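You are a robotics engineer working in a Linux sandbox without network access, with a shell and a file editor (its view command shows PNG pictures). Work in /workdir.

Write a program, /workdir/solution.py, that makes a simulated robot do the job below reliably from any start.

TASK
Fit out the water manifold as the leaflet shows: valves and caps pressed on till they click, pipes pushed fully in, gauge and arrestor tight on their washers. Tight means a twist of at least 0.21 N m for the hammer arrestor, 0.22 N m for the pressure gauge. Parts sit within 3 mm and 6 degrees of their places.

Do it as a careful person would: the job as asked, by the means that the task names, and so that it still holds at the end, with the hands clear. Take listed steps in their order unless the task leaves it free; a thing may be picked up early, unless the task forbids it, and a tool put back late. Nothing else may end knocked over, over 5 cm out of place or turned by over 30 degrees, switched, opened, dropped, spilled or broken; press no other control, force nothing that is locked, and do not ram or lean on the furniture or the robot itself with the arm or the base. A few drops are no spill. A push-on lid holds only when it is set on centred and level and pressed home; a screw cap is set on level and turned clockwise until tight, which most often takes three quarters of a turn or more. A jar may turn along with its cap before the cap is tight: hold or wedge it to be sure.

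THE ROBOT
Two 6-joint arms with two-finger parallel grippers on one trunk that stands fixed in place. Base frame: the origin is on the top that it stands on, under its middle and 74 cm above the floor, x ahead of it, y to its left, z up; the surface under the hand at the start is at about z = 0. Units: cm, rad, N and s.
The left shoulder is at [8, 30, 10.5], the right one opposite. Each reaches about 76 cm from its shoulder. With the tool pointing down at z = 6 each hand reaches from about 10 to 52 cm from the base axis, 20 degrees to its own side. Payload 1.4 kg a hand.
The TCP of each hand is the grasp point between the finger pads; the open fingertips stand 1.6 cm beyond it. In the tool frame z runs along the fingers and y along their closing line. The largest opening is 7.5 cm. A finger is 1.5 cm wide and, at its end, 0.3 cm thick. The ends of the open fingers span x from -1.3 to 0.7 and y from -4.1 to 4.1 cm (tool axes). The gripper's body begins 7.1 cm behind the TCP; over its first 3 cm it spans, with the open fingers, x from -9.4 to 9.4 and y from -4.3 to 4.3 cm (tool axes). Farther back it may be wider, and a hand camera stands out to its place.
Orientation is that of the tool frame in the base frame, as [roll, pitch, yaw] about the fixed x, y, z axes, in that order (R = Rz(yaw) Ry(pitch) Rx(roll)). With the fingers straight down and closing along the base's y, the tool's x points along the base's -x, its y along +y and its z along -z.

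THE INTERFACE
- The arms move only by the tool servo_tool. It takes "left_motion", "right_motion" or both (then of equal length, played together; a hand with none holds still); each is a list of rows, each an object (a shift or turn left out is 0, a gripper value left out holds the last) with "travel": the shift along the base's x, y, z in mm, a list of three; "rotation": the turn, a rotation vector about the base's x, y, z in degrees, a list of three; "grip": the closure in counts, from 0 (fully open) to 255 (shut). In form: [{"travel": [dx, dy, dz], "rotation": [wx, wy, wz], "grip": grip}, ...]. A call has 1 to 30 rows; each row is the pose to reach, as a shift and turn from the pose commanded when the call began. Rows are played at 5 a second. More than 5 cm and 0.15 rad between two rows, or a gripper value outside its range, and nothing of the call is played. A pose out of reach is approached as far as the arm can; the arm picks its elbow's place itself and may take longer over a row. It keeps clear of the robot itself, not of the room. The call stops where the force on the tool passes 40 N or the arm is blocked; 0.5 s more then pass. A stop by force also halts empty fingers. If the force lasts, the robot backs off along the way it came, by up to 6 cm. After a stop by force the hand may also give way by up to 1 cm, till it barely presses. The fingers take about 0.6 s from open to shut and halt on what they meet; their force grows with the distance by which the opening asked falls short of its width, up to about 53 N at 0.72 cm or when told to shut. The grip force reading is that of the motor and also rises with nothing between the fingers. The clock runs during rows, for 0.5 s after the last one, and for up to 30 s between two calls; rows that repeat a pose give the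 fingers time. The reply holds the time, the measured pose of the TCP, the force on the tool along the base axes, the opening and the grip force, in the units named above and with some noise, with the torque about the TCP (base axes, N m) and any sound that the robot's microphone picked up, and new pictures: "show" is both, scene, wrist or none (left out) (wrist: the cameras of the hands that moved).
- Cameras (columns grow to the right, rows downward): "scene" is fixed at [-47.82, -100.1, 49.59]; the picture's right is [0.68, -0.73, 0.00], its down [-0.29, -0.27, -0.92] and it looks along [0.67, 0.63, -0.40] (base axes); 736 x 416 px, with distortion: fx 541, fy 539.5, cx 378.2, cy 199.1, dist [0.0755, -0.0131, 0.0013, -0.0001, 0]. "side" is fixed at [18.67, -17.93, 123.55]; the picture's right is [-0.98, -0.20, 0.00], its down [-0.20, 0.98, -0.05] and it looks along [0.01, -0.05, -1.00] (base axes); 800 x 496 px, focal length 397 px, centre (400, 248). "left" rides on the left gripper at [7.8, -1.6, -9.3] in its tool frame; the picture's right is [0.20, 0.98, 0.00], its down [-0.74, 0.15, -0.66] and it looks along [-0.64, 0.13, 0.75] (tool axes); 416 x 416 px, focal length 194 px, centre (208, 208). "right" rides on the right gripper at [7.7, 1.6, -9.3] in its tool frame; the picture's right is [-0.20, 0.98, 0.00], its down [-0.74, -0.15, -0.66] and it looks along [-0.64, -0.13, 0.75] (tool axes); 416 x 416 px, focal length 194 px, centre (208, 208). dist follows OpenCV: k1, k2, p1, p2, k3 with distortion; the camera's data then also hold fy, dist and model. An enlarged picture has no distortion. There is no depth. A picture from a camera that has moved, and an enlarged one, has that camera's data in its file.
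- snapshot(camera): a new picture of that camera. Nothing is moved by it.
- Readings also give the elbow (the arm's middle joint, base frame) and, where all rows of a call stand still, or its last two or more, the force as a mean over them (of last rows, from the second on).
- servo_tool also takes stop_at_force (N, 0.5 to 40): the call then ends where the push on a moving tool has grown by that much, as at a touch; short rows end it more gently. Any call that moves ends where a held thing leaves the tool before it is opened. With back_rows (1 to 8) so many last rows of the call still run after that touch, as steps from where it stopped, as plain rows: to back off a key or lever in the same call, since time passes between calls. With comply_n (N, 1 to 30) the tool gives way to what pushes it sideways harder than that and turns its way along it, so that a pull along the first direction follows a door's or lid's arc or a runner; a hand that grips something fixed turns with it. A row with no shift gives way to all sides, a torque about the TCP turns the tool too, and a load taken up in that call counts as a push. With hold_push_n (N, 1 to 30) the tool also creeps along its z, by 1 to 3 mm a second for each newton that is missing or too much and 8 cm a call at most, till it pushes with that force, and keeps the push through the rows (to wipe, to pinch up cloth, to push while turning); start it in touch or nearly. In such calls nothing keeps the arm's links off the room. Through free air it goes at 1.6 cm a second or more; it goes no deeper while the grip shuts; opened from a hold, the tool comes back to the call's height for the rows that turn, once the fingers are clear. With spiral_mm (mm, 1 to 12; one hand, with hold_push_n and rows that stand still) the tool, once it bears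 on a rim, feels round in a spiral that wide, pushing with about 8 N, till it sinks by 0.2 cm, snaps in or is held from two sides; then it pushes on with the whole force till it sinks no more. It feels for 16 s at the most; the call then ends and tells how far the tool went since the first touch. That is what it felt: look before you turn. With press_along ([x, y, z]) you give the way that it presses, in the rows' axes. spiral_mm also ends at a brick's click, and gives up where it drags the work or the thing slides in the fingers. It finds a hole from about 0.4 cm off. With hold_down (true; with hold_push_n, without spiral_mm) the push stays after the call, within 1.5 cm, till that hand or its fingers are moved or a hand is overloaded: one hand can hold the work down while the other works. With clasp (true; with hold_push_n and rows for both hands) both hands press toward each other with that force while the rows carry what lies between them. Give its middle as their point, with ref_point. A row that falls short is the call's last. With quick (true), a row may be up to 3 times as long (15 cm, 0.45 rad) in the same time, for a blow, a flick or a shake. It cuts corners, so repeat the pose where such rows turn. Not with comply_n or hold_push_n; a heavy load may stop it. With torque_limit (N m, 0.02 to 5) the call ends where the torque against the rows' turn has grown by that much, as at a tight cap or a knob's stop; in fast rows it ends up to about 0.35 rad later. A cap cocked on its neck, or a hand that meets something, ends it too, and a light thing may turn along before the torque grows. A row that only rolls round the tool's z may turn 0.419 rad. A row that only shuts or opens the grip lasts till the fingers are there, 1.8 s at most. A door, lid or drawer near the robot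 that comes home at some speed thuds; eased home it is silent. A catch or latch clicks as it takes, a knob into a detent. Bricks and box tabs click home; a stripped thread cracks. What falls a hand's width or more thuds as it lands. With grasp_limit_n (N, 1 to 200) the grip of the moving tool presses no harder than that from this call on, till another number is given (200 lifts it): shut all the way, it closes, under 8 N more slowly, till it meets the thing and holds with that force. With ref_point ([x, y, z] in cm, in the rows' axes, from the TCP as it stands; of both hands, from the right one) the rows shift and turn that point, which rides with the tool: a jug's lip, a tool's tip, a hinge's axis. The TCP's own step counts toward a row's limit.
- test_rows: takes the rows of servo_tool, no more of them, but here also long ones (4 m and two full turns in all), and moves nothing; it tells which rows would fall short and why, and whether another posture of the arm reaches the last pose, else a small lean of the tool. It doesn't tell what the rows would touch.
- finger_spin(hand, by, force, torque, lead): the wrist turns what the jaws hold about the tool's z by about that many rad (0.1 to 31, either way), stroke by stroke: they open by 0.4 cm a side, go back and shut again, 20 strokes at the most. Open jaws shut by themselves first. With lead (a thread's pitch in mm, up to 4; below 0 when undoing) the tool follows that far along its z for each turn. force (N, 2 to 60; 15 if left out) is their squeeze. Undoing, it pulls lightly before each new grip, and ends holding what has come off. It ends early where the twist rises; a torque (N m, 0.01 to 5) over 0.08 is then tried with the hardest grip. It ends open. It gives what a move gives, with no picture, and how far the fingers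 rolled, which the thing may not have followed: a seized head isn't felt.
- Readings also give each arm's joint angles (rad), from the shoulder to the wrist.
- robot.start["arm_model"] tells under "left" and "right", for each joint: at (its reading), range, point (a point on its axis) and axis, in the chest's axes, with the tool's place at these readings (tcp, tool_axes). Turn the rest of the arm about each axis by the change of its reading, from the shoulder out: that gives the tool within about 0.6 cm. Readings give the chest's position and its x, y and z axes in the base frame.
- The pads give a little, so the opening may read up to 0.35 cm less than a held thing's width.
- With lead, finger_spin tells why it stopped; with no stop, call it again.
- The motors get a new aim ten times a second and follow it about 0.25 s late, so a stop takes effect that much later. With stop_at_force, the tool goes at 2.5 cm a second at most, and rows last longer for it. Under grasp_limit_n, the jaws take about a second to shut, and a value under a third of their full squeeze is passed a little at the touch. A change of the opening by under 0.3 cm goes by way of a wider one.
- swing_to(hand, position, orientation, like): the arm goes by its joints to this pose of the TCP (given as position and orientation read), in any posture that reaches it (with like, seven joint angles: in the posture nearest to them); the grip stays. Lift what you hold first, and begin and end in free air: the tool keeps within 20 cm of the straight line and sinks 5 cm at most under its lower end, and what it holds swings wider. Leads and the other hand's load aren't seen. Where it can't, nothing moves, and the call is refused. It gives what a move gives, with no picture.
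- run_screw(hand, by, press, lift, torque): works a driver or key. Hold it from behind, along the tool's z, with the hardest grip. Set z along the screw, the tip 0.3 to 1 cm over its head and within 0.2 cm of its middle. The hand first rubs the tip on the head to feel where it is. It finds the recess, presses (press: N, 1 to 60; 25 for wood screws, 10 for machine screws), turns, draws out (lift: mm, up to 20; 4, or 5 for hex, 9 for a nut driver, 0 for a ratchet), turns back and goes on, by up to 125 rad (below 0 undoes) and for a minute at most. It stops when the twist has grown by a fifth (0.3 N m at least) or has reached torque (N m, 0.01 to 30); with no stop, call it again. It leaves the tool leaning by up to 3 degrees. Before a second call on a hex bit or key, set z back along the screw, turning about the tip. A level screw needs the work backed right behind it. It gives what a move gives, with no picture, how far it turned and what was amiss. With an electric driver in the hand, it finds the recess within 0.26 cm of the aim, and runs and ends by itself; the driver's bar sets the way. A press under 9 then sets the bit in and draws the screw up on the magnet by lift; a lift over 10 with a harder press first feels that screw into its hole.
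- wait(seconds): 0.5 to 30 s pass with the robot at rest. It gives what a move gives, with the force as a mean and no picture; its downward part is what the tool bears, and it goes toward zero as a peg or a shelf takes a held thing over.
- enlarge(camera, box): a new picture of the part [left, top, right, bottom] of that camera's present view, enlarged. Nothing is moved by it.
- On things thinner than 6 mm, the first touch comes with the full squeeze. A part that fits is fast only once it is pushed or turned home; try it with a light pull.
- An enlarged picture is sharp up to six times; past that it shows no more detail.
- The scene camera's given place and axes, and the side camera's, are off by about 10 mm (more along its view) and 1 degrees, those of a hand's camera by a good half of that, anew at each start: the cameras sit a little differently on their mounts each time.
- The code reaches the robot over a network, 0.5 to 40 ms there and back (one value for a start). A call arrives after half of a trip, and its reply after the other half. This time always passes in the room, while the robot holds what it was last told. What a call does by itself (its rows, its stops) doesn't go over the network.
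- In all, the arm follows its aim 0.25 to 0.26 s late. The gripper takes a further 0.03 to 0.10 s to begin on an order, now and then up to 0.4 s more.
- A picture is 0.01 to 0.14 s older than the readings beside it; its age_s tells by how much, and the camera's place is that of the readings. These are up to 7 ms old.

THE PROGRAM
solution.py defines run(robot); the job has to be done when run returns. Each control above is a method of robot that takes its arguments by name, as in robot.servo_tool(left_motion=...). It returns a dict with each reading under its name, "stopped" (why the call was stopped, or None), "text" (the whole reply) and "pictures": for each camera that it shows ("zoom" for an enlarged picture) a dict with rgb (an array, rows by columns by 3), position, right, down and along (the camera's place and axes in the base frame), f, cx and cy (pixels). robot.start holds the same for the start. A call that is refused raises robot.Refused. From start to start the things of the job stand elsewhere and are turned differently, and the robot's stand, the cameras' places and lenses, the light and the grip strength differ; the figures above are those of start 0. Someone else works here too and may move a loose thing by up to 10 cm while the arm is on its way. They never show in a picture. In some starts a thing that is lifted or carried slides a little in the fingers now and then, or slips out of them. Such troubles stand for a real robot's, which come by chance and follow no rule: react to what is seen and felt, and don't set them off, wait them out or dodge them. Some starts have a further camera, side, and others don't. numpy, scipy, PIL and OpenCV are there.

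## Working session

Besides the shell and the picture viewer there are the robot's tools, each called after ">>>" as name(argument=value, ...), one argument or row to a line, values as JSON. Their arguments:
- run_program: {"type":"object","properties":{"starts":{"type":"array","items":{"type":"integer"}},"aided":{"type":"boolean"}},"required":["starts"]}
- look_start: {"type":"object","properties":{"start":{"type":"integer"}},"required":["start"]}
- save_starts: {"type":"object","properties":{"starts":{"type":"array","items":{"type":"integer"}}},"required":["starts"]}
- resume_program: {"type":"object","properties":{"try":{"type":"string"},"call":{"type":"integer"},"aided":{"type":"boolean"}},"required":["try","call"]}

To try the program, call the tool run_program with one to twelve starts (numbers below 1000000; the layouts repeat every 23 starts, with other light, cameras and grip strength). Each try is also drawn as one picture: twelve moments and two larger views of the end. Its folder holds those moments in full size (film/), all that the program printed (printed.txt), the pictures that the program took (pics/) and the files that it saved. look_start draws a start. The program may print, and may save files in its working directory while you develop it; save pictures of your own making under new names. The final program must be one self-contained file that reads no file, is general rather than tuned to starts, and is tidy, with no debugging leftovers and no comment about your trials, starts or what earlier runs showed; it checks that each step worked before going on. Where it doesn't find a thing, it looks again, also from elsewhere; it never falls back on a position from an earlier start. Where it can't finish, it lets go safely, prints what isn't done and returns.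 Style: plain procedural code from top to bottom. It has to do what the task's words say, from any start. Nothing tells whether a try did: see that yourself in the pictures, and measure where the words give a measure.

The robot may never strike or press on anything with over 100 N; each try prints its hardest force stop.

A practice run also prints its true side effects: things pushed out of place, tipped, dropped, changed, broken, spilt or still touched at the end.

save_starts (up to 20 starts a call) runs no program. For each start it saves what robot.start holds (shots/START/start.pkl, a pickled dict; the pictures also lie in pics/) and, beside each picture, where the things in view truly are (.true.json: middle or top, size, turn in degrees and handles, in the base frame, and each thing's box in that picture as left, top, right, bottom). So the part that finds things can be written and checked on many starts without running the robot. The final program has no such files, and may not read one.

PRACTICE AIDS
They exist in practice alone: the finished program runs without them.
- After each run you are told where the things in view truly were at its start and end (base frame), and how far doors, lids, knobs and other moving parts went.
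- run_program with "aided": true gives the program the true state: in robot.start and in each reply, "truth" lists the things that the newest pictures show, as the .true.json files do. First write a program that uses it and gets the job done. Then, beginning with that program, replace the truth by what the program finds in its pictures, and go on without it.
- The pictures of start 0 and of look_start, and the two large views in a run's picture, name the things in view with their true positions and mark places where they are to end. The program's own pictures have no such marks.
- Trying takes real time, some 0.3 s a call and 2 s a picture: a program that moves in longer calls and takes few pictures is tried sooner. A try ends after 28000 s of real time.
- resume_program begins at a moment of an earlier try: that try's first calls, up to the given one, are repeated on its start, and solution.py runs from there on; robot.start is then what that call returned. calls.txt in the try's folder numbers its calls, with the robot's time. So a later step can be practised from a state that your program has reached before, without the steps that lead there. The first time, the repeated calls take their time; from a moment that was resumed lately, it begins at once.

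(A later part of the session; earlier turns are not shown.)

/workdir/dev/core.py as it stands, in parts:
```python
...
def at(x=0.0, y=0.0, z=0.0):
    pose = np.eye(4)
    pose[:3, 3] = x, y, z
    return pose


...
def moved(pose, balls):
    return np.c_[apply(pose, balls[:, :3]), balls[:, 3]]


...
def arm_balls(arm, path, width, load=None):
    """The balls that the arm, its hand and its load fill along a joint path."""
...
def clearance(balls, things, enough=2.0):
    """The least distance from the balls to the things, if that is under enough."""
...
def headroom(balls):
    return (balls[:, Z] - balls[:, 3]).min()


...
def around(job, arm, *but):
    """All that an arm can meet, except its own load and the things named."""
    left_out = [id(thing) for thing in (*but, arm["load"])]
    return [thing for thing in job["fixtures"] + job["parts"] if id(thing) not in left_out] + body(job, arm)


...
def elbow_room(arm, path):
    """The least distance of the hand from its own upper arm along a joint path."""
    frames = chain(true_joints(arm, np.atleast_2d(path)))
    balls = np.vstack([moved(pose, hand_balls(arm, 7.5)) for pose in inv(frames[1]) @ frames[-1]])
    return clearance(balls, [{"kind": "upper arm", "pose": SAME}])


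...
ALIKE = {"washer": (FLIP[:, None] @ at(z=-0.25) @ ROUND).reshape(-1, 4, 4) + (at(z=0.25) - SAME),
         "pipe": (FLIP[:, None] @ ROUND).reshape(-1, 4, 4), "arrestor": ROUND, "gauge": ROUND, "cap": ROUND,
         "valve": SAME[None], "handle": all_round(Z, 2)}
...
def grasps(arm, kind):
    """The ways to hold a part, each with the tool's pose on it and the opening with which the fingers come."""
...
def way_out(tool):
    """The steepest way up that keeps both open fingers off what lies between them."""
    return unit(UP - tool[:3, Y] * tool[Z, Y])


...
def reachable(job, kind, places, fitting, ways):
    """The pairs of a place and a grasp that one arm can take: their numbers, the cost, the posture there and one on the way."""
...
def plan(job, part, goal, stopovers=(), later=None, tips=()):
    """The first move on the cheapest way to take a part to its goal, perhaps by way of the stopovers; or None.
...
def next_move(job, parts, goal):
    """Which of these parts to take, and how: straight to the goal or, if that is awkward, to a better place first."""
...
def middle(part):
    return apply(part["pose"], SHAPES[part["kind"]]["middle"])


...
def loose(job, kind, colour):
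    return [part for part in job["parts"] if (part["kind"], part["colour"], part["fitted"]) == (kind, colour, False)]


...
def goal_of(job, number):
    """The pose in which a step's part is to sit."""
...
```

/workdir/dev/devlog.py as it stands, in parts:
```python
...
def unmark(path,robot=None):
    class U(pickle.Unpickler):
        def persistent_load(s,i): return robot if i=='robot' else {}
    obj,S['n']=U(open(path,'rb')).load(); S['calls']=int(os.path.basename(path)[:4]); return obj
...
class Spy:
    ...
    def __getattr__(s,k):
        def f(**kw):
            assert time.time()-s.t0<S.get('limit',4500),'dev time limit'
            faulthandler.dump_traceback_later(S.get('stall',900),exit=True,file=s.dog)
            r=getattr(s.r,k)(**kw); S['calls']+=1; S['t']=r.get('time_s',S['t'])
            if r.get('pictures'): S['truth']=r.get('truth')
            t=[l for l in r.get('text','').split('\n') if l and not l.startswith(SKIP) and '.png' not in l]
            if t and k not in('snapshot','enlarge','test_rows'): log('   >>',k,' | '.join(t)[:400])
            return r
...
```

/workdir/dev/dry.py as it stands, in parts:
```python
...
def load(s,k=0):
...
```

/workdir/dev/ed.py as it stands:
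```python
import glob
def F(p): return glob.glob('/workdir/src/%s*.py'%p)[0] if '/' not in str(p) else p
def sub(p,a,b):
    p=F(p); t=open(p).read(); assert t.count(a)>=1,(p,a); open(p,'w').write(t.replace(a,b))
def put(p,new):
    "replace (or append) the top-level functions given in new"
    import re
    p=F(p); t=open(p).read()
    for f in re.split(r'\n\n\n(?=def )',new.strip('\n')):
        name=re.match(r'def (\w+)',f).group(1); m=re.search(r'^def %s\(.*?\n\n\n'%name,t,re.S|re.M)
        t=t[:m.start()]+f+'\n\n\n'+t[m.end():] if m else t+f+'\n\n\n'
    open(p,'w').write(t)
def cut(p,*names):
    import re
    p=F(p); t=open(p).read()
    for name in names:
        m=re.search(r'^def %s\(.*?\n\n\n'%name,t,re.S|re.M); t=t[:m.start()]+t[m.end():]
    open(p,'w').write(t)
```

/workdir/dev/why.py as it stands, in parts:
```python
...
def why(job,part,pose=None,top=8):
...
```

```bash
cd /workdir && python dev/show.py 49 207r 208r 209r 210r && ls runs/030_start49/ && W=200 dev/lg 46 1640 1770 'follow|fix|calibrate|guess|travel|plan' | tail -62
```

```text
calls.txt
core_used.py
film
film.png
log.txt
marks
pics
printed.txt
solution.py
stall.txt
views
1660 768.8 SIGHT valve [-0.03 0.19 4.63] [0.51 -0.45 -0.14] drift [0. 0.03 0.03] [2.4 -0.6 0.5]
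1663 772.9 check_hold valve 174 0.528 0.532 [-0. 0.03 0.01 0. -0. 0.] [-0.18 -0.01 3.76] 2.72
1664 772.9 SIGHT valve [-0.05 0.04 1.26] [-0.02 0.1 0.14] drift [0.04 0.03 0.02] [-0.1 -1.6 0.2]
1665 774.6 push 8.0 [-0.08 0.07 0.04] [0.1 0.32 0.25] [0.7 -1.7 3.8]
1666 776.2 >> servo_tool heard: snap
1666 776.2 push 8.0 [-0.04 0.06 -0.09] [-0.03 -0.07 0.25] [4.3 -0.9 11.]
1668 777.5 check_hold valve 176 0.541 0.557 [-0.03 -0.22 0. -0.01 0. -0.] [-0.19 -0.01 3.76] 2.72
1669 777.5 SIGHT valve [-0. 0.04 -0.05] [0. -0.18 0.25] drift [0.02 0.06 0.03] [1.4 -0.3 0.1]
1673 782.5 IN PLACE valve 178 0.486 0.486 0.439 [0.06 0.15 -0.08 0.03 -0.01 -0.16]
1673 782.5 STEP 8 valve -3.9
1673 782.5 MOVE valve right 2.8 6.458 False [13.51 -16.7 3.39] [-0. 0. 1.] [-0.59 0.63 1.33 1.18 0. 0.05]
1677 789.0 check_place valve 180 0.516 [-0.01 -0.01 -0.02 0. -0.09 -0.07] [12.51 -16.13 -0.07]
1680 794.2 check_place valve 181 0.678 [-0. -0. 0.26 0.02 0.04 0.] [12.52 -16.09 -0.07]
1680 794.2 close_in [0.08 0.07 0.11] [-0.1 -0.4 2.1]
1681 795.6 shut 2.72
1683 797.8 check_hold valve 182 0.534 0.552 [-0.1 -0.14 0.33 0. -0.01 -0.04] [-0.1 -0.02 3.65] 2.72
1685 804.0 check_hold valve 183 0.442 0.54 [-0.07 0.37 -0.11 0.02 0.01 0.05] [-0.08 -0.01 3.7] 2.72
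1687 807.5 DOWN [-17. -27. 0.] [0.01 -0. 0.01 0.19 0.22 0.]
1691 812.3 check_place valve 184 0.45 [0.01 -0. -4.03 0.22 0.35 -0.02] [-16.78 -26.65 -0.02]
1691 812.3 STEP 8 valve -3.9
1691 812.3 MOVE valve right 2.8 0.323 True [-15.59 -26.74 3.39] [0. -0. 1.] [-1.63 0.2 1.93 0.99 0.02 1.63]
1695 820.1 check_place valve 186 0.54 [0. 0.03 0.21 -0.19 -0.07 -0.14] [-16.98 -26.72 -0.14]
1698 824.0 check_place valve 187 0.737 [-0. 0. 0.09 0.01 0.01 0.09] [-16.97 -26.71 -0.05]
1698 824.0 close_in [0.04 -0.09 0.06] [0. -2.4 0.8]
1699 825.7 shut 2.72
1701 827.4 check_hold valve 188 0.571 0.584 [-0.29 -0.59 0.14 0.01 0. -0.09] [-0.03 0.03 3.65] 2.72
1704 836.7 check_hold valve 189 0.41 0.496 [-0.26 -0.7 3.84 -0.07 0.02 0.07] [-0.11 0.05 3.72] 2.72
1705 836.7 SIGHT valve [-0.15 0.22 4.59] [0.75 -1.23 -4.] drift [0.05 0.02 -0.03] [2.3 -2. 0.6]
1708 840.8 check_hold valve 191 0.466 0.537 [-0.02 0.08 0.15 0.02 -0. -0.] [-0.09 0.05 3.72] 2.72
1709 840.8 SIGHT valve [-0.06 0.05 1.04] [0.4 0.27 -0.07] drift [0.02 0.02 0.01] [-0.5 -1. 0.8]
1710 842.5 >> servo_tool heard: snap
1710 842.5 push 8.0 [-0.07 0.12 -0.1] [0.4 0.21 0.04] [1.7 -1.8 5.8]
1712 843.8 check_hold valve 193 0.478 0.508 [-0.02 -0.41 0.15 -0.01 0. 0.] [-0.1 0.05 3.72] 2.72
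1713 843.8 SIGHT valve [-0.03 0.06 -0.05] [0.45 -0.09 -0.21] drift [0.03 0.02 0.01] [-0.2 -0.2 0.8]
1717 848.8 IN PLACE valve 195 0.474 0.474 0.447 [0.19 0.08 -0.64 0.02 -0.01 -0.1]
1717 848.8 STEP 9 valve -9.3
1717 848.8 MOVE valve right 2.4 13.391 False [-9.75 -48.3 3.39] [-0. -0. 1.] [-1.45 0.87 0.89 1.08 0.18 1.54]
1722 860.0 check_place valve 197 0.567 [-0. 0.03 -0.61 0.09 0.12 -0.07] [-8.48 -47.96 -0.07]
1725 866.0 check_place valve 198 0.775 [0. -0. -0.01 -0.02 0.04 -0.03] [-8.5 -47.91 -0.1]
1725 866.0 close_in [0.05 -0.23 0.23] [-0.2 1.1 1.]
1726 867.5 shut 2.24
1728 872.0 check_hold valve 199 0.601 0.613 [0.53 0.26 -1.16 -0.04 -0.11 -0.25] [3.22 -1.03 3.16] 2.24
1731 879.9 check_hold valve 200 0.578 0.588 [-0. -0.05 -0.06 -0. -0. 0.] [3.22 -1.03 3.16] 2.24
1733 883.5 DOWN [-17. -27. 0.] [0.02 -0. 0. 0.01 0.45 -0.03]
1737 888.2 check_place valve 201 0.571 [-0.01 0.02 -0.31 0.12 0.51 -0.03] [-16.88 -26.49 -0.03]
1737 888.2 STEP 9 valve -9.3
1737 888.2 MOVE valve right 2.8 0.67 True [-18.08 -26.48 3.39] [0. -0. 1.] [-1.36 0.25 1.88 1.02 0.02 -1.31]
1742 896.1 check_place valve 204 0.473 [0.01 -0.01 -0.13 -0.04 0. -0.12] [-16.92 -26.48 -0.12]
1745 900.1 check_place valve 205 0.601 [-0. -0. -0.39 -0.05 -0.1 0.07] [-16.96 -26.58 -0.05]
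1745 900.1 close_in [-0.06 0.24 0.21] [0.8 -0.2 1.9]
1746 901.6 shut 2.74
1748 903.3 check_hold valve 206 0.538 0.541 [-0.15 -0.28 -1.1 0.05 -0. -0.06] [0.1 -0.04 3.52] 2.74
1750 907.4 check_hold valve 207 0.485 0.497 [0.04 0.03 -0.04 0. -0.01 0.] [0.1 -0.05 3.52] 2.74
1751 907.4 SIGHT valve [0.13 -0.04 4.67] [0.24 -0.18 0.05] drift [0.04 0.03 -0.02] [1.8 -1.7 0.8]
1754 911.7 check_hold valve 209 0.508 0.508 [-0.01 0.03 -0. 0. 0. -0.] [0.11 -0.05 3.52] 2.74
1755 911.7 SIGHT valve [-0.01 0.01 1.11] [0.22 0.2 0.15] drift [0.07 0.05 -0.] [0.4 -1. 0.4]
1756 913.4 >> servo_tool heard: snap
1756 913.4 push 8.0 [-0. 0.03 -0.06] [0.57 0.4 0.09] [1.6 -0.8 6.3]
1758 914.8 check_hold valve 211 0.498 0.514 [0.03 -0.66 0.06 -0.04 -0. 0.01] [0.07 -0.05 3.53] 2.74
1759 914.8 SIGHT valve [0. 0.03 -0.04] [0.43 -0.14 0.03] drift [0.01 0.01 0.02] [-0.6 1.7 -1.]
1763 919.9 IN PLACE valve 213 0.487 0.487 0.463 [-0.03 0.09 0.21 0.02 -0.02 -0.13]
1763 919.9 STEP 10 pipe red 14.7
```

View /workdir/v/a.png

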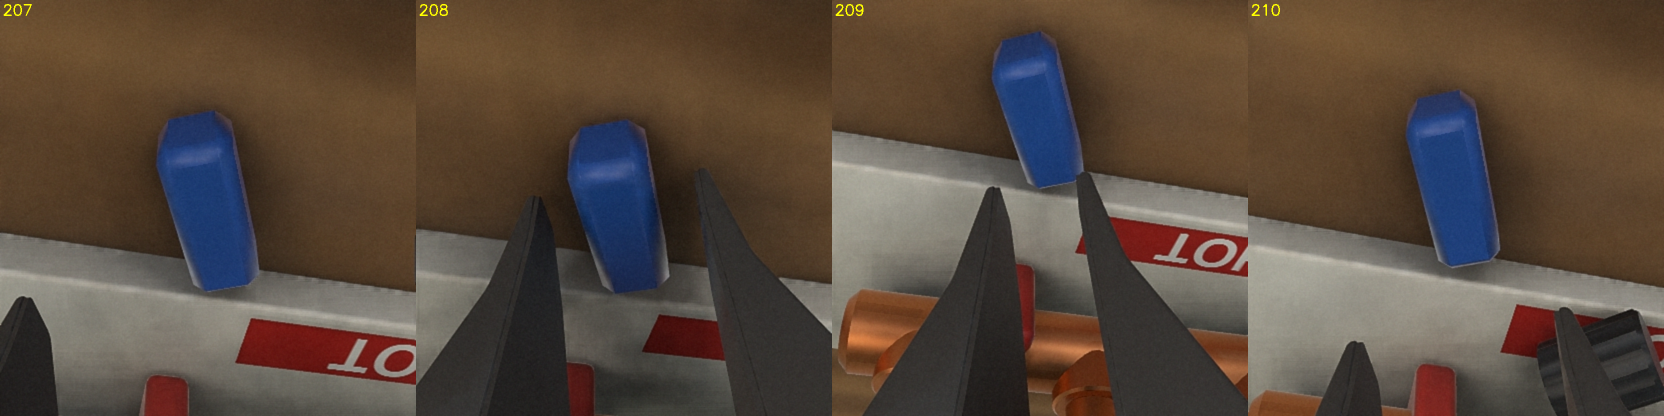

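```bash
cd /workdir && grep -n "pop\|thud" runs/030_start46/log.txt | cut -c1-120; W=200 dev/lg 46 2015 3680 'follow|fix|calibrate|guess|travel|check_hold' | cut -c1-190 | head -64
```

```text
1150:4153 1274.3    >> servo_tool right hand out of reach, approached as far as the arm can: row 3 (row 3: joint 4 at it
2015 966.0 IN PLACE pipe 226 0.289 0.289 0.744 [0. 0.02 -0.21 -0.09 0.02 -0.01]
2015 966.0 STEP 11 pipe red 3.9
2082 966.0 plan pipe 966 631 [26.38] right 1.6 [1.24 19.16] [1.09 0.91 0.96 1.36 -0.17 1.07 0.13 -0.14 2.12 1.38 0.23 0.23]
2161 966.0 plan pipe 9251 653 [26.38 28.92 34.93 40.94] right 1.6 [1.24 19.16] [1.09 0.91 0.96 1.36 -0.17 1.07 0.13 -0.14 2.12 1.38 0.23 0.23]
2224 966.0 plan pipe 966 627 [26.38] right 1.6 [1.24 19.16] [1.09 0.91 0.96 1.36 -0.17 1.07 0.13 -0.14 2.12 1.38 0.23 0.23]
2293 966.0 plan pipe 10230 648 [26.38 28.92 34.93 40.94] right 1.6 [1.24 19.16] [1.09 0.91 0.96 1.36 -0.17 1.07 0.13 -0.14 2.12 1.38 0.23 0.23]
2360 966.0 plan pipe 966 631 [26.38] right 1.6 [1.24 19.16] [1.09 0.91 0.96 1.36 -0.17 1.07 0.13 -0.14 2.12 1.38 0.23 0.23]
2439 966.0 plan pipe 9251 653 [26.38 28.92 34.93 40.94] right 1.6 [1.24 19.16] [1.09 0.91 0.96 1.36 -0.17 1.07 0.13 -0.14 2.12 1.38 0.23 0.23]
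2506 966.0 plan pipe 966 631 [26.38] right 1.6 [1.24 19.16] [1.09 0.91 0.96 1.36 -0.17 1.07 0.13 -0.14 2.12 1.38 0.23 0.23]
2581 966.0 plan pipe 10818 651 [26.38 28.92 34.93 40.94] right 1.6 [1.24 19.16] [1.09 0.91 0.96 1.36 -0.17 1.07 0.13 -0.14 2.12 1.38 0.23 0.23]
2581 966.0 MOVE pipe right 1.6 26.379 True [-5.31 47.03 0.85] [-1. -0. 0.] [1.09 0.91 0.96 1.36 -0.17 1.07]
2588 1010.1 check_place pipe 229 0.504 [0. -0.03 0.14 0.11 -0.15 -0.02] [-5.2 46.88 0.83]
2591 1015.7 check_place pipe 230 0.591 [0. -0. -0.06 0.08 0.06 0.04] [-5.12 46.94 0.87]
2591 1015.7 close_in [0.2 -0.04 -0.44] [3.5 8.3 2.6]
2594 1020.9 check_place pipe 231 0.584 [-0. -0. 0.04 -0.11 0.02 -0.06] [-5.22 46.96 0.81]
2594 1020.9 close_in [-0.14 -0.16 -0.44] [1.6 3.1 6.7]
2597 1026.2 check_place pipe 232 0.608 [-0. -0. 0.2 -0.19 0.09 -0.02] [-5.42 47.04 0.79]
2597 1026.2 close_in [-0.04 0.01 -0.46] [3.3 5.5 8.1]
2600 1032.0 check_place pipe 233 0.563 [0. -0. -0.02 0.02 -0.01 0.01] [-5.4 47.04 0.8]
2600 1032.0 close_in [0.16 0.03 -0.43] [4.2 5.6 8.1]
2602 1035.1 check_place pipe 234 0.508 [0. -0.03 0.04 0.05 -0.11 0.1] [-5.35 46.92 0.9]
2602 1035.1 STEP 11 pipe red 3.9
2687 1035.1 plan pipe 969 626 [30.46] left 1.6 [1.1 22.36] [-1.03 -0.23 2.46 0.69 -0.35 -1.09 -1.24 0.81 1.01 0.68 0.68 1.83]
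2785 1035.1 plan pipe 9254 655 [30.46 29.03 35.03 41.04] right 1.6 [0.18 0.08 0.21 15.73] [1.4 0.62 1.41 1.12 -0.01 -1.76 -1.64 0.42 1.72 0.99 0.01 0.76]
2870 1035.1 plan pipe 969 626 [30.46] left 1.6 [1.1 22.36] [-1.03 -0.23 2.46 0.69 -0.35 -1.09 -1.24 0.81 1.01 0.68 0.68 1.83]
2962 1035.1 plan pipe 10233 652 [30.46 29.03 35.03 41.05] right 1.6 [0.18 0.08 0.21 15.73] [1.4 0.62 1.41 1.12 -0.01 -1.76 -1.64 0.42 1.72 0.99 0.01 0.76]
3047 1035.1 plan pipe 969 626 [30.46] left 1.6 [1.1 22.36] [-1.03 -0.23 2.46 0.69 -0.35 -1.09 -1.24 0.81 1.01 0.68 0.68 1.83]
3145 1035.1 plan pipe 9254 655 [30.46 29.03 35.03 41.04] right 1.6 [0.18 0.08 0.21 15.73] [1.4 0.62 1.41 1.12 -0.01 -1.76 -1.64 0.42 1.72 0.99 0.01 0.76]
3230 1035.1 plan pipe 969 626 [30.46] left 1.6 [1.1 22.36] [-1.03 -0.23 2.46 0.69 -0.35 -1.09 -1.24 0.81 1.01 0.68 0.68 1.83]
3322 1035.1 plan pipe 10821 654 [30.46 29.03 35.03 41.04] right 1.6 [0.18 0.08 0.21 15.73] [1.4 0.62 1.41 1.12 -0.01 -1.76 -1.64 0.42 1.72 0.99 0.01 0.76]
3322 1035.1 MOVE pipe right 1.6 29.03 False [-5.35 46.92 0.9] [1. -0. -0.] [1.4 0.62 1.41 1.12 -0.01 -1.76]
3338 1083.2 check_place pipe 242 0.594 [-0. 0.03 -0.02 0.01 0.1 -0.11] [-5.34 47.03 0.79]
3342 1087.7 check_place pipe 243 0.751 [-0. 0. 0.03 -0.06 0. -0.02] [-5.41 47.03 0.77]
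3342 1087.7 close_in [0.13 -0.05 -0.34] [0.9 1.2 3.4]
3345 1091.5 check_place pipe 244 0.705 [-0. 0. 0.01 -0.06 -0.01 -0.02] [-5.47 47.02 0.76]
3345 1091.5 close_in [-0.01 -0.02 -0.34] [0.5 2.6 6.4]
3348 1095.3 check_place pipe 245 0.665 [0. 0. -0.11 0.03 0.01 -0.02] [-5.44 47.02 0.74]
3348 1095.3 close_in [-0.14 -0.01 -0.34] [1.4 3.9 7.2]
3351 1099.0 check_place pipe 246 0.746 [-0. 0. 0.05 0.11 -0.01 0.02] [-5.33 47.01 0.76]
3351 1099.0 close_in [-0.13 -0.01 -0.37] [0.8 4.1 7.8]
3353 1102.0 touch [-0.07 -0.49 0.74] [-0.7 0.9 8.7]
3354 1103.3 shut 1.37
3369 1125.2 DOWN [-17. -27. 0.8] [0. 0. -0. -0.03 0.13 -0.04]
3373 1129.6 check_place pipe 249 0.599 [-0.02 0.02 -0.8 0.33 -0.02 -0.] [-16.67 -27.02 0.8]
3373 1129.6 STEP 11 pipe red 3.9
3385 1129.6 plan pipe 679 288 [22.78] right 1.6 [0.21 15.73] [-1.68 0.58 1.56 1.2 -0.15 0.72 0.12 -0.05 2.08 1.43 0.21 0.23]
3531 1129.6 plan pipe 8964 656 [22.78 22.78 28.67 34.69] right 1.6 [0.21 15.73] [-1.68 0.58 1.56 1.2 -0.15 0.72 0.12 -0.05 2.08 1.43 0.21 0.23]
3531 1129.6 MOVE pipe right 1.6 22.779 True [-16.67 -27.02 0.8] [-1. -0. -0.] [-1.68 0.58 1.56 1.2 -0.15 0.72]
3536 1140.0 check_place pipe 252 0.597 [-0. 0. -0.16 -0.08 -0.01 0.01] [-16.75 -27.03 0.81]
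3539 1143.3 check_place pipe 253 0.809 [0. 0. 0.37 0.03 -0.02 -0.02] [-16.72 -27.05 0.79]
3539 1143.3 close_in [0.11 -0.19 0.07] [-0.8 1.2 2.3]
3541 1146.3 touch [0.02 0.16 -0.04] [-0.5 0.4 5.4]
3542 1147.6 shut 1.46
3551 1160.0 SIGHT pipe [2.04 -0.36 2.38] [-0.71 -6.47 1.07] drift [-0.03 -0.05 0.05] [2.9 1.5 3.]
3554 1165.6 push 2 [0.02 0.09 1.26] [-0.26 2.99 -1.2] [-9.8 -0.5 -5.1]
3556 1165.6 SIGHT pipe [0.03 0.04 1.5] [-0.25 3.29 -0.91] drift [0.21 0.02 0.02] [-9.8 -0.5 -5.1]
3557 1167.3 push 4.0 [0.01 0.06 1.41] [-0.03 3.89 -1.17] [-11.4 0.2 -6.2]
3558 1168.9 push 7.0 [0.02 0.14 1.31] [0.1 3.75 -0.99] [-13.5 -2.1 -4.1]
3559 1170.4 push 10.0 [-0.03 0.15 1.21] [0.29 3.55 -1.17] [-14.8 -1.2 -3.]
3562 1171.7 SIGHT pipe [0.01 0.06 1.35] [0.13 4.41 -1.2] drift [0. 0.07 0.13] [-0.8 -0.4 -1.9]
3563 1173.4 push 4.8 [-0.08 0.11 1.07] [0.22 3.71 -1.1] [-9.8 0.2 -5.]
3564 1175.0 push 4.8 [-0.08 0.12 1.07] [0.22 3.71 -1.1] [-9.74 -0.3 -4.94]
3565 1176.5 push 8.4 [-0.19 0.17 1.] [0.29 3.47 -1.14] [-11.9 -0.5 -5.2]
3566 1178.0 push 12.0 [-0.1 0.12 0.92] [0.23 3.08 -1.14] [-13.7 -1.8 -3.2]
```

```bash
cd /workdir && W=200 dev/lg 46 3545 3600 'follow|fix|calibrate|guess|travel|plan' | cut -c1-190 | tail -32; python dev/show.py 46 231r 246r 256r 257r 259r 261r 263r 265r
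```

```text
3550 1160.0 check_hold pipe 255 0.722 0.792 [0.07 0.24 -0.23 -0.01 0. 0.01] [0.66 -0.02 1.17] 1.46
3551 1160.0 SIGHT pipe [2.04 -0.36 2.38] [-0.71 -6.47 1.07] drift [-0.03 -0.05 0.05] [2.9 1.5 3.]
3554 1165.6 push 2 [0.02 0.09 1.26] [-0.26 2.99 -1.2] [-9.8 -0.5 -5.1]
3555 1165.6 check_hold pipe 257 0.576 0.72 [0.11 0.21 -0.34 0.01 -0.01 -0.01] [0.67 -0.02 1.16] 1.46
3556 1165.6 SIGHT pipe [0.03 0.04 1.5] [-0.25 3.29 -0.91] drift [0.21 0.02 0.02] [-9.8 -0.5 -5.1]
3557 1167.3 push 4.0 [0.01 0.06 1.41] [-0.03 3.89 -1.17] [-11.4 0.2 -6.2]
3558 1168.9 push 7.0 [0.02 0.14 1.31] [0.1 3.75 -0.99] [-13.5 -2.1 -4.1]
3559 1170.4 push 10.0 [-0.03 0.15 1.21] [0.29 3.55 -1.17] [-14.8 -1.2 -3.]
3561 1171.7 check_hold pipe 259 0.635 0.717 [0.04 -0.06 -0.13 0. -0. 0.] [0.67 -0.03 1.16] 1.46
3562 1171.7 SIGHT pipe [0.01 0.06 1.35] [0.13 4.41 -1.2] drift [0. 0.07 0.13] [-0.8 -0.4 -1.9]
3563 1173.4 push 4.8 [-0.08 0.11 1.07] [0.22 3.71 -1.1] [-9.8 0.2 -5.]
3564 1175.0 push 4.8 [-0.08 0.12 1.07] [0.22 3.71 -1.1] [-9.74 -0.3 -4.94]
3565 1176.5 push 8.4 [-0.19 0.17 1.] [0.29 3.47 -1.14] [-11.9 -0.5 -5.2]
3566 1178.0 push 12.0 [-0.1 0.12 0.92] [0.23 3.08 -1.14] [-13.7 -1.8 -3.2]
3568 1179.3 check_hold pipe 261 0.658 0.713 [0. -0.16 -0.02 -0. -0. 0.] [0.67 -0.03 1.17] 1.46
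3569 1179.3 SIGHT pipe [0.03 0.07 1.28] [0.15 3.98 -1.39] drift [0. 0.1 0.09] [0.6 -2.3 -2.7]
3570 1181.1 push 5.6 [-0.07 0.09 1.04] [0.08 3.3 -1.19] [-11.6 -1.1 -4.5]
3571 1182.6 push 5.6 [-0.07 0.09 1.04] [0.08 3.3 -1.19] [-11.07 -1.28 -4.72]
3572 1184.1 push 9.8 [-0.22 0.12 0.93] [0.25 3.05 -1.25] [-15.9 -1.1 -5.7]
3573 1185.7 push 14.0 [-0.1 -0. 0.82] [0.21 2.77 -1.31] [-16.9 -2. -3.6]
3575 1187.0 check_hold pipe 263 0.642 0.697 [-0.01 -0.19 0.02 -0. 0. 0.01] [0.67 -0.03 1.17] 1.46
3576 1187.0 SIGHT pipe [0.04 0.06 1.25] [0.02 3.7 -1.44] drift [-0.01 0.08 0.11] [0.5 -1.7 -0.8]
3580 1192.3 IN PLACE pipe 265 0.056 0.17 0.53 [0. 0.03 0.07 -1.45 0.05 -0.02]
3590 1195.7 check_place pipe 270 NO
3594 1195.7 found red pipe [-6.53 0.99 1.85] 274
3596 1195.7 check_place pipe 276 NO
3596 1195.7 STEP 11 pipe red 3.9
```

View /workdir/v/a.png

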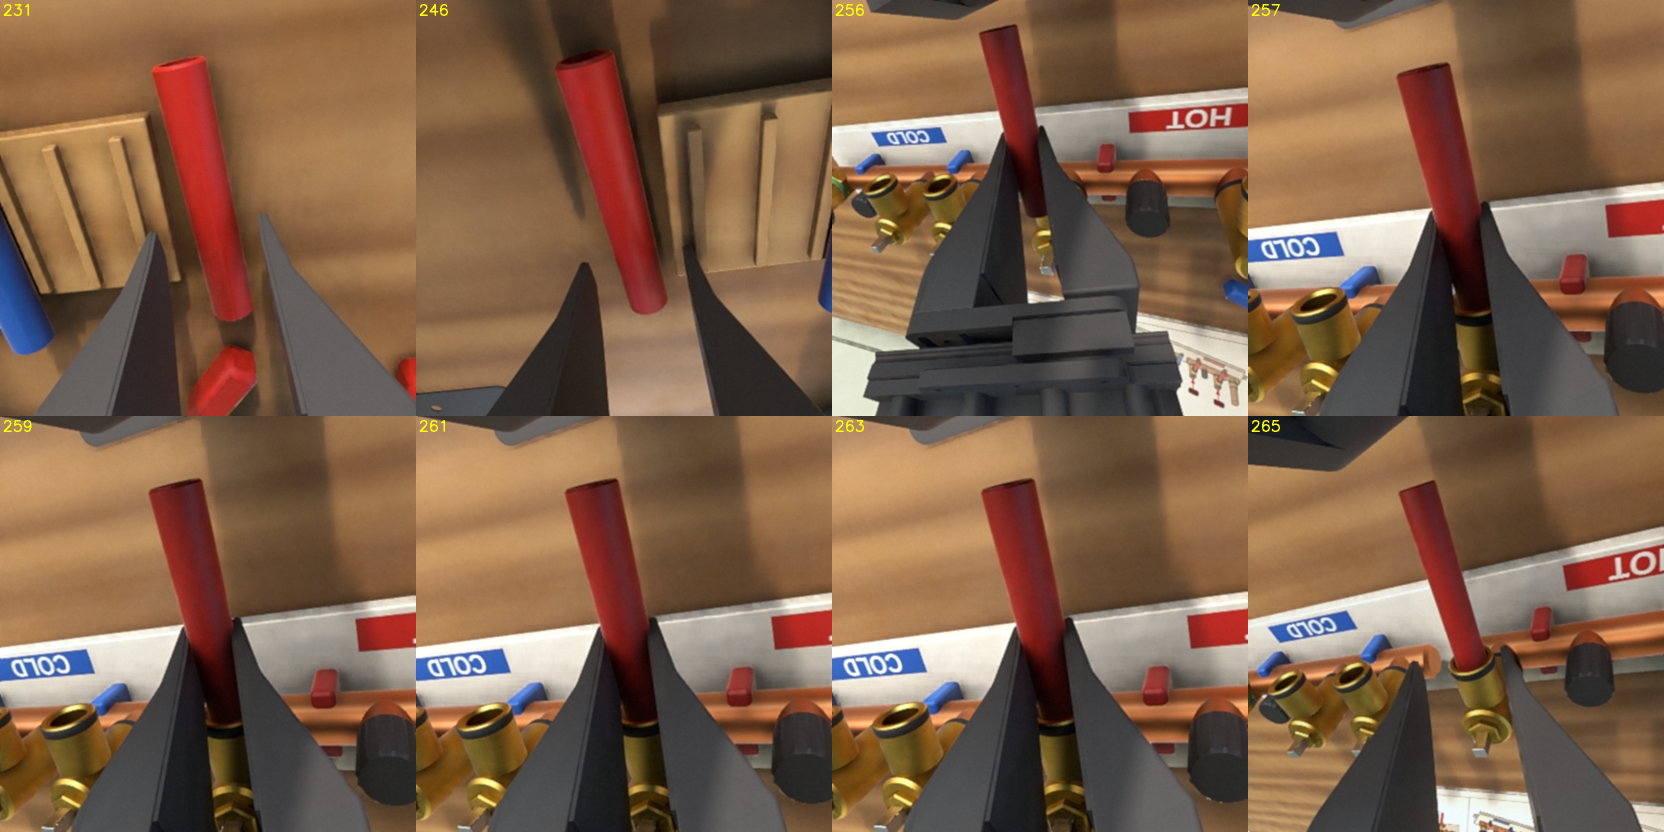

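```bash
cd /workdir && for d in runs/0[12]*_start{0,5,6,23,28,29}; do [ -f $d/log.txt ] && grep -q "STEP 11" $d/log.txt && { echo $d; awk '/STEP 11/{f=1} /STEP 13/{f=0} f' $d/log.txt | grep -E "STEP|IN PLACE|plan" | tail -6 | cut -c1-200; }; done; cat > /tmp/t2.py <<'E'
import sys; sys.path.insert(0,'/workdir/dev')
from why import *
job=load('030_start55',2)
print([ (t['kind'],t['pose'][:3,3]) for t in job['fixtures']])
for p in job['parts']: print(p['kind'],middle(p),end='; ')
p=loose(job,'washer','')[0]; print(); print(job['arms'][0]['trim'][6:12]); why(job,p)
devlog.S['echo']=1
print(next_move(job,[p],goal_of(job,1)) is None)
E
timeout 300 python /tmp/t2.py
```

```text
runs/025_start23
 915  856.1 plan pipe 3618 255 [18.03 17.06 23.08 29.1 ] right 1.6 [0.07 0.07 0.07 6.86] [ 1.23  0.88  0.95  1.13 -0.01  0.1  -1.5   0.18  2.03  0.75  0.03  0.12]
 937  892.7 STEP 11 pipe red 3.9
 938  892.7 plan pipe 242 103 [10.92] right 1.6 [0.07 6.86] [-1.51  0.58  1.51  1.21  0.    0.11  0.14 -0.17  2.15  1.39  0.23  0.23]
1055  992.2 STEP 11 pipe red 3.9
1306 1072.6 STEP 11 pipe red 3.9
1565 1161.4 STEP 11 pipe red 3.9
runs/025_start28
1163 1025.7 plan pipe 214 52 [17.63] right 1.6 [6.73 6.92] [-0.09 -0.19  2.16  1.36 -0.01 -0.04  0.13 -0.16  2.14  1.4   0.21  0.22]
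1197 1025.7 plan pipe 3706 174 [17.63 17.69 23.68 29.69] right 1.6 [6.73 6.92] [-0.09 -0.19  2.16  1.36 -0.01 -0.04  0.13 -0.16  2.14  1.4   0.21  0.22]
1202 1025.7 plan handle 74 21 [7.63] right 1.6 [5.18 2.15] [ 1.06  0.17  2.1   1.05  0.02 -0.27 -0.43 -0.22  2.04  1.4  -0.17  1.18]
1248 1073.8 STEP 11 pipe red 3.9
1288 1080.0 STEP 11 pipe red 3.9
1562 1178.1 STEP 11 pipe red 3.9Traceback (most recent call last):
  File "/tmp/t2.py", line 3, in <module>
    job=load('030_start55',2)
  File "/workdir/dev/dry.py", line 15, in load
    else: job,n=devlog.unmark(sorted(glob.glob(show.rundir(s)+'/marks/*_job.pkl'))[k])
                ~~~~~~~~~~~~~^^^^^^^^^^^^^^^^^^^^^^^^^^^^^^^^^^^^^^^^^^^^^^^^^^^^^^^^^
  File "/workdir/dev/devlog.py", line 24, in unmark
    obj,S['n']=U(open(path,'rb')).load(); S['calls']=int(os.path.basename(path)[:4]); return obj
               ~~~~~~~~~~~~~~~~~~~~~~~^^
AttributeError: Can't get attribute 'Refused' on <module '__main__' from '/tmp/t2.py'>
```

View /workdir/runs/030_start55/film.png

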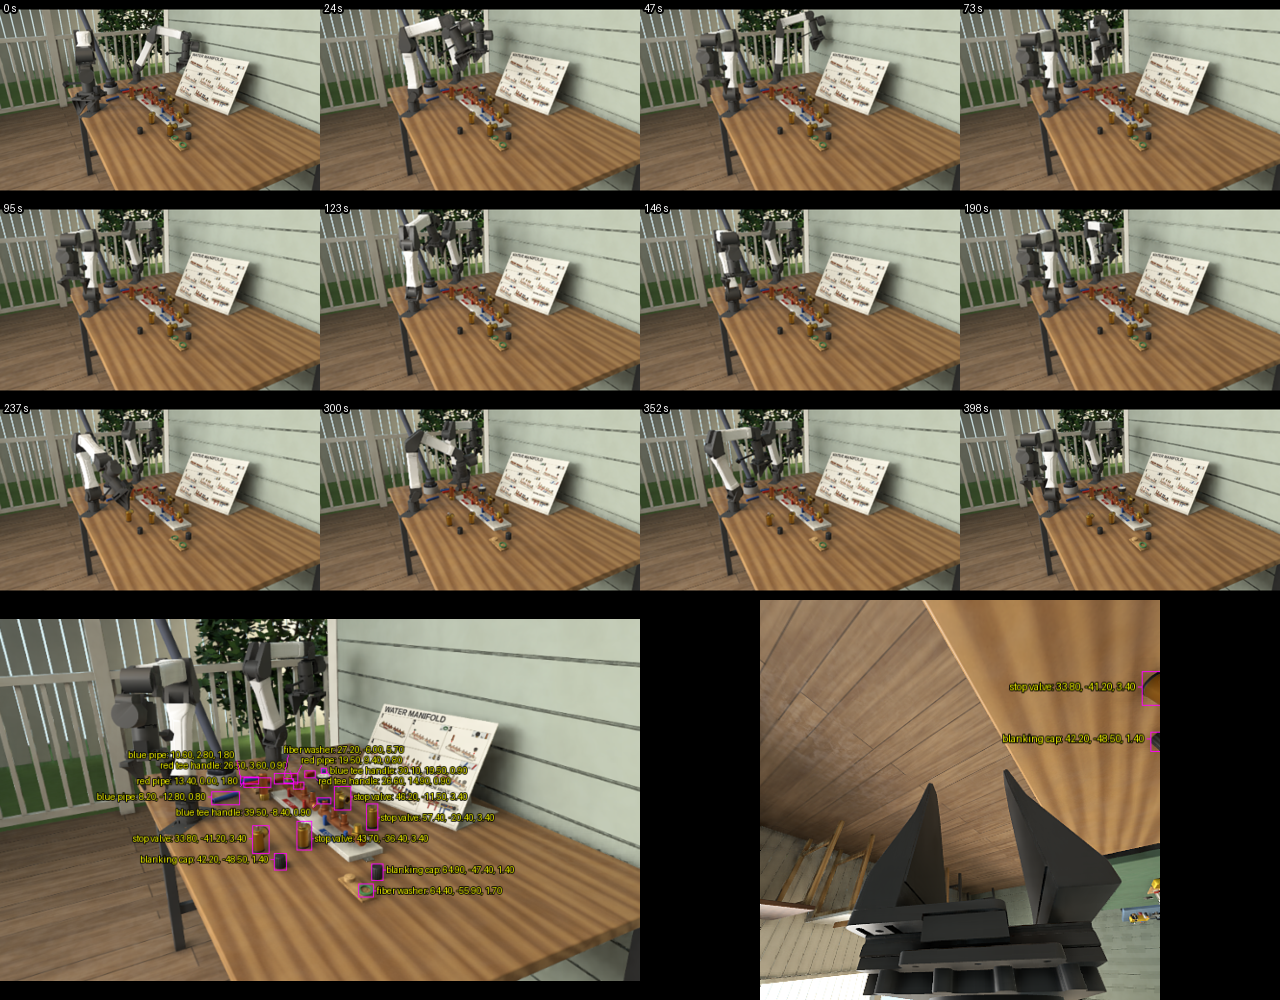

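```bash
cd /workdir && python - <<'E'
import sys; sys.path.insert(0,'/workdir/dev')
from ed import *
sub('/workdir/dev/devlog.py',"        def persistent_load(s,i)","        def find_class(s,m,n): return (robot.Refused if robot else KeyError) if n=='Refused' else super().find_class(m,n)\n        def persistent_load(s,i)")
sub('/workdir/dev/devlog.py',"S.get('limit',4500)","S.get('limit',2100)")
E
timeout 300 python /tmp/t2.py
```

```text
[('manifold', array([0., 0., 0.])), ('leaflet', array([23.69, -3.84,  0.  ])), ('backdrop', array([39.35,  0.  ,  0.  ]))]
gauge [13.79 23.51  2.24]; pipe [-5.25 35.49  1.95]; pipe [ 5.43 37.8   1.31]; handle [ 6.5  28.82  0.99]; handle [14.59 36.72  1.1 ]; pipe [-5.36 39.47  2.22]; handle [20.28 37.42  1.15]; handle [ 6.86 11.24  1.11]; valve [9.68 4.2  3.39]; valve [ 11.23 -10.05   3.24]; washer [ 0.  21.5  5.7]; valve [ -9.75 -11.59   3.41]; valve [-20.2   -7.97   3.42]; cap [-19.41 -19.08   1.46]; cap [ -2.62 -34.21   1.51]; arrestor [-7.27 24.37  4.4 ]; pipe [-18.3   29.99   1.09]; Traceback (most recent call last):
  File "/tmp/t2.py", line 6, in <module>
    p=loose(job,'washer','')[0]; print(); print(job['arms'][0]['trim'][6:12]); why(job,p)
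      ~~~~~~~~~~~~~~~~~~~~~~^^^
IndexError: list index out of range
```

```bash
cd /workdir && sed -i "s/'030_start55',2/'030_start55',3/; /^for p in job/d" /tmp/t2.py; timeout 300 python /tmp/t2.py; grep -n "washer" runs/030_start55/log.txt | grep -E "found|gone"; for s in 32 39 42; do grep -E "MOVE washer|plan washer" runs/025_start$s/log.txt | tail -3 | cut -c1-220; done
```

```text
[('manifold', array([0., 0., 0.])), ('leaflet', array([23.69, -3.84,  0.  ])), ('backdrop', array([39.35,  0.  ,  0.  ]))]

[-0.   -0.01  0.   -0.09  0.   -0.03]
right 3.2 1.42 [(1.04, 'floor'), (2.0, 'elbow'), (3.0, 'arrestor')] [-0.4   1.03  0.88  0.47  0.07  0.16]
right 3.2 1.42 [(1.04, 'floor'), (2.0, 'elbow'), (3.0, 'arrestor')] [-0.4   1.03  0.88  0.47  0.07  0.16]
right 3.2 1.42 [(0.85, 'floor'), (2.0, 'elbow'), (3.0, 'arrestor')] [-0.46  1.03  0.88  0.46 -0.21 -0.01]
right 3.2 1.42 [(0.85, 'floor'), (2.0, 'elbow'), (3.0, 'arrestor')] [-0.46  1.03  0.88  0.46 -0.21 -0.01]
right 3.2 1.0 [(0.76, 'floor'), (2.0, 'elbow'), (2.88, 'limit')] [-0.4   1.05  0.85  0.48  0.07  0.16]
right 3.2 1.0 [(0.76, 'floor'), (2.0, 'elbow'), (2.88, 'limit')] [-0.4   1.05  0.85  0.48  0.07  0.16]
right 3.2 1.42 [(0.73, 'manifold'), (1.02, 'floor'), (1.25, 'limit')] [-0.34  1.12  0.69  0.63  0.34  0.35]
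right 3.2 1.42 [(0.73, 'manifold'), (1.02, 'floor'), (1.25, 'limit')] [-0.34  1.12  0.69  0.63  0.34  0.35]
True
167: 135  132.7  found  washer [ -8.89 -33.43   1.48] 57
461: 410  308.3  found  washer [ -9.07 -40.07   1.57] 148
477: 418  315.2  found  washer [ -8.2  -40.7    0.01] 153
 464  236.4 plan washer 573 43 [26.24] right 3.2 [8.31 7.31] [-0.53  1.05  0.81  0.85 -0.76 -0.83  0.46  0.28  1.85  1.2  -0.88 -1.68]
 464  236.4 plan washer 1137 43 [26.24   inf   inf   inf] right 3.2 [8.31 7.31] [-0.53  1.05  0.81  0.85 -0.76 -0.83  0.46  0.28  1.85  1.2  -0.88 -1.68]
 496  236.4 MOVE washer right 3.2 26.235 True [ -9.1  -33.43   1.45] [-0.53  1.05  0.81  0.85 -0.76 -0.83]
 324  267.2 plan washer 809 52 [25.32   inf   inf   inf] right 3.2 [13.79  6.66] [-0.46  1.1   0.63  0.72 -0.27 -0.39 -0.09  0.46  1.59  0.34  0.14  0.11]
 324  267.2 plan washer 801 48 [28.25   inf   inf   inf] right 3.2 [16.71  6.66] [-0.43  1.09  0.66  0.65 -0.08 -0.15 -0.09  0.46  1.59  0.34  0.14  0.11]
 336  267.2 MOVE washer right 3.2 25.324 True [ -8.77 -39.57   1.88] [-0.46  1.1   0.63  0.72 -0.27 -0.39]
 357  284.4 plan washer 119 30 [38.04] right 3.2 [22.83  7.59] [-0.34  0.98  0.98  0.38  0.35  0.38 -0.09  0.44  1.75  0.12  0.14  0.2 ]
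 357  284.4 plan washer 719 30 [38.04   inf   inf   inf] right 3.2 [22.83  7.59] [-0.34  0.98  0.98  0.38  0.35  0.38 -0.09  0.44  1.75  0.12  0.14  0.2 ]
 365  284.4 MOVE washer right 3.2 38.036 True [ -9.19 -39.77   1.73] [-0.34  0.98  0.98  0.38  0.35  0.38]
```

```bash
cd /workdir && cat > dev/trace.py <<'E'
import sys; sys.path.insert(0,'/workdir/dev')
from dry import *
def trace(first=30,every=10**9,only=lambda place,grasp:True):
    oc=core.crowding; cnt=[0]
    def cr(job,part,place,grasp,joints,*a,**k):
        r=oc(job,part,place,grasp,joints,*a,**k)
        if not only(place,grasp): return r
        cnt[0]+=1
        if cnt[0]<first or cnt[0]%every==0:
            arm=grasp['arm']; b=arm_balls(arm,joints,grasp['width']+grasp['spare']); h=headroom(b); o=way_out(place@grasp['pose']); b=np.vstack([b,moved(at(*2*o),b),moved(at(*5*o),b)])
            R=sorted((round(float(clearance(b,[t],3)),2),t['kind']) for t in around(job,arm,part))[:2]
            print(cnt[0],arm['name'][0],place[:3,3],grasp['depth'],round(np.degrees(np.arctan2(grasp['pose'][2,0],-grasp['pose'][2,2]))),'%.1f head %.2f elbow %.2f'%(r,h,elbow_room(arm,joints)),R,joints[0])
        return r
    core.crowding=cr
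E
cat > /tmp/t2.py <<'E'
import sys; sys.path.insert(0,'/workdir/dev')
from trace import *
job=load('030_start55',3)
p=loose(job,'washer','')[0]; print(p['pose']); trace(20)
print(plan(job,p,goal_of(job,1)) is None)
arm=job['arms'][0]; G=grasps(arm,'washer')
for P,f in ((p['pose'],0),(goal_of(job,1),1)):
    pl=P@ALIKE['washer'][:24 if f else 48]; H=reachable(job,'washer',pl,np.full(len(pl),f,bool),G)
    print(arm['name'],len(H),sorted({(G[int(w)]['depth'],int(round(np.degrees(np.arctan2(G[int(w)]['pose'][2,0],-G[int(w)]['pose'][2,2]))))) for w in H[:,1]}))
E
timeout 300 python /tmp/t2.py
```

```text
[[  0.96   0.27   0.01  -9.07]
 [ -0.27   0.94  -0.2  -40.07]
 [ -0.06   0.19   0.98   1.57]
 [  0.     0.     0.     1.  ]]
True
right 12 [(1.0, -60), (1.0, 120), (1.42, -60), (1.42, 120)]
right 168 [(1.0, -65), (1.0, -60), (1.0, -55), (1.0, -50), (1.0, -45), (1.0, -40), (1.0, -35), (1.0, -30), (1.0, -25), (1.0, 30), (1.0, 35), (1.0, 40), (1.0, 45), (1.0, 50), (1.0, 55), (1.0, 60), (1.42, -65), (1.42, -60), (1.42, -55), (1.42, -50), (1.42, -45), (1.42, -40), (1.42, -35), (1.42, -30), (1.42, -25), (1.42, 35), (1.42, 40), (1.42, 45), (1.42, 50), (1.42, 55), (1.42, 60)]
```

```bash
cd /workdir && grep -n "green" runs/030_start55/log.txt | cut -c1-170 | awk '!s[$5]++' | head -30; python dev/show.py 55 58r 144r 145r 148 153
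```

```text
166: 135  132.7     guess 57 green washer 0.478 0.617 0.999 74.519 [ -8.89 -33.43   1.48] [-0. -0.  1.] [ 1. -0.]
415: 377  265.3     guess 133 green washer 0.218 0.998 0.274 38.062 [ -7.21 -36.88   0.08] [0. 0. 1.] [ 1. -0.]
455: 408  308.3     guess 146 green washer 0.294 0.635 1.0 105.481 [ -8.01 -41.61  -0.02] [-0.  0.  1.] [1. 0.]
458: 410  308.3     guess 148 green washer 0.441 0.973 1.0 151.456 [ -8.98 -40.3    1.89] [-0.39  0.84 -0.38] [-0.81 -0.51]
476: 418  315.2     guess 153 green washer 0.352 0.986 1.0 154.388 [ -8.2  -40.7    0.01] [-0. -0.  1.] [ 1. -0.]
```

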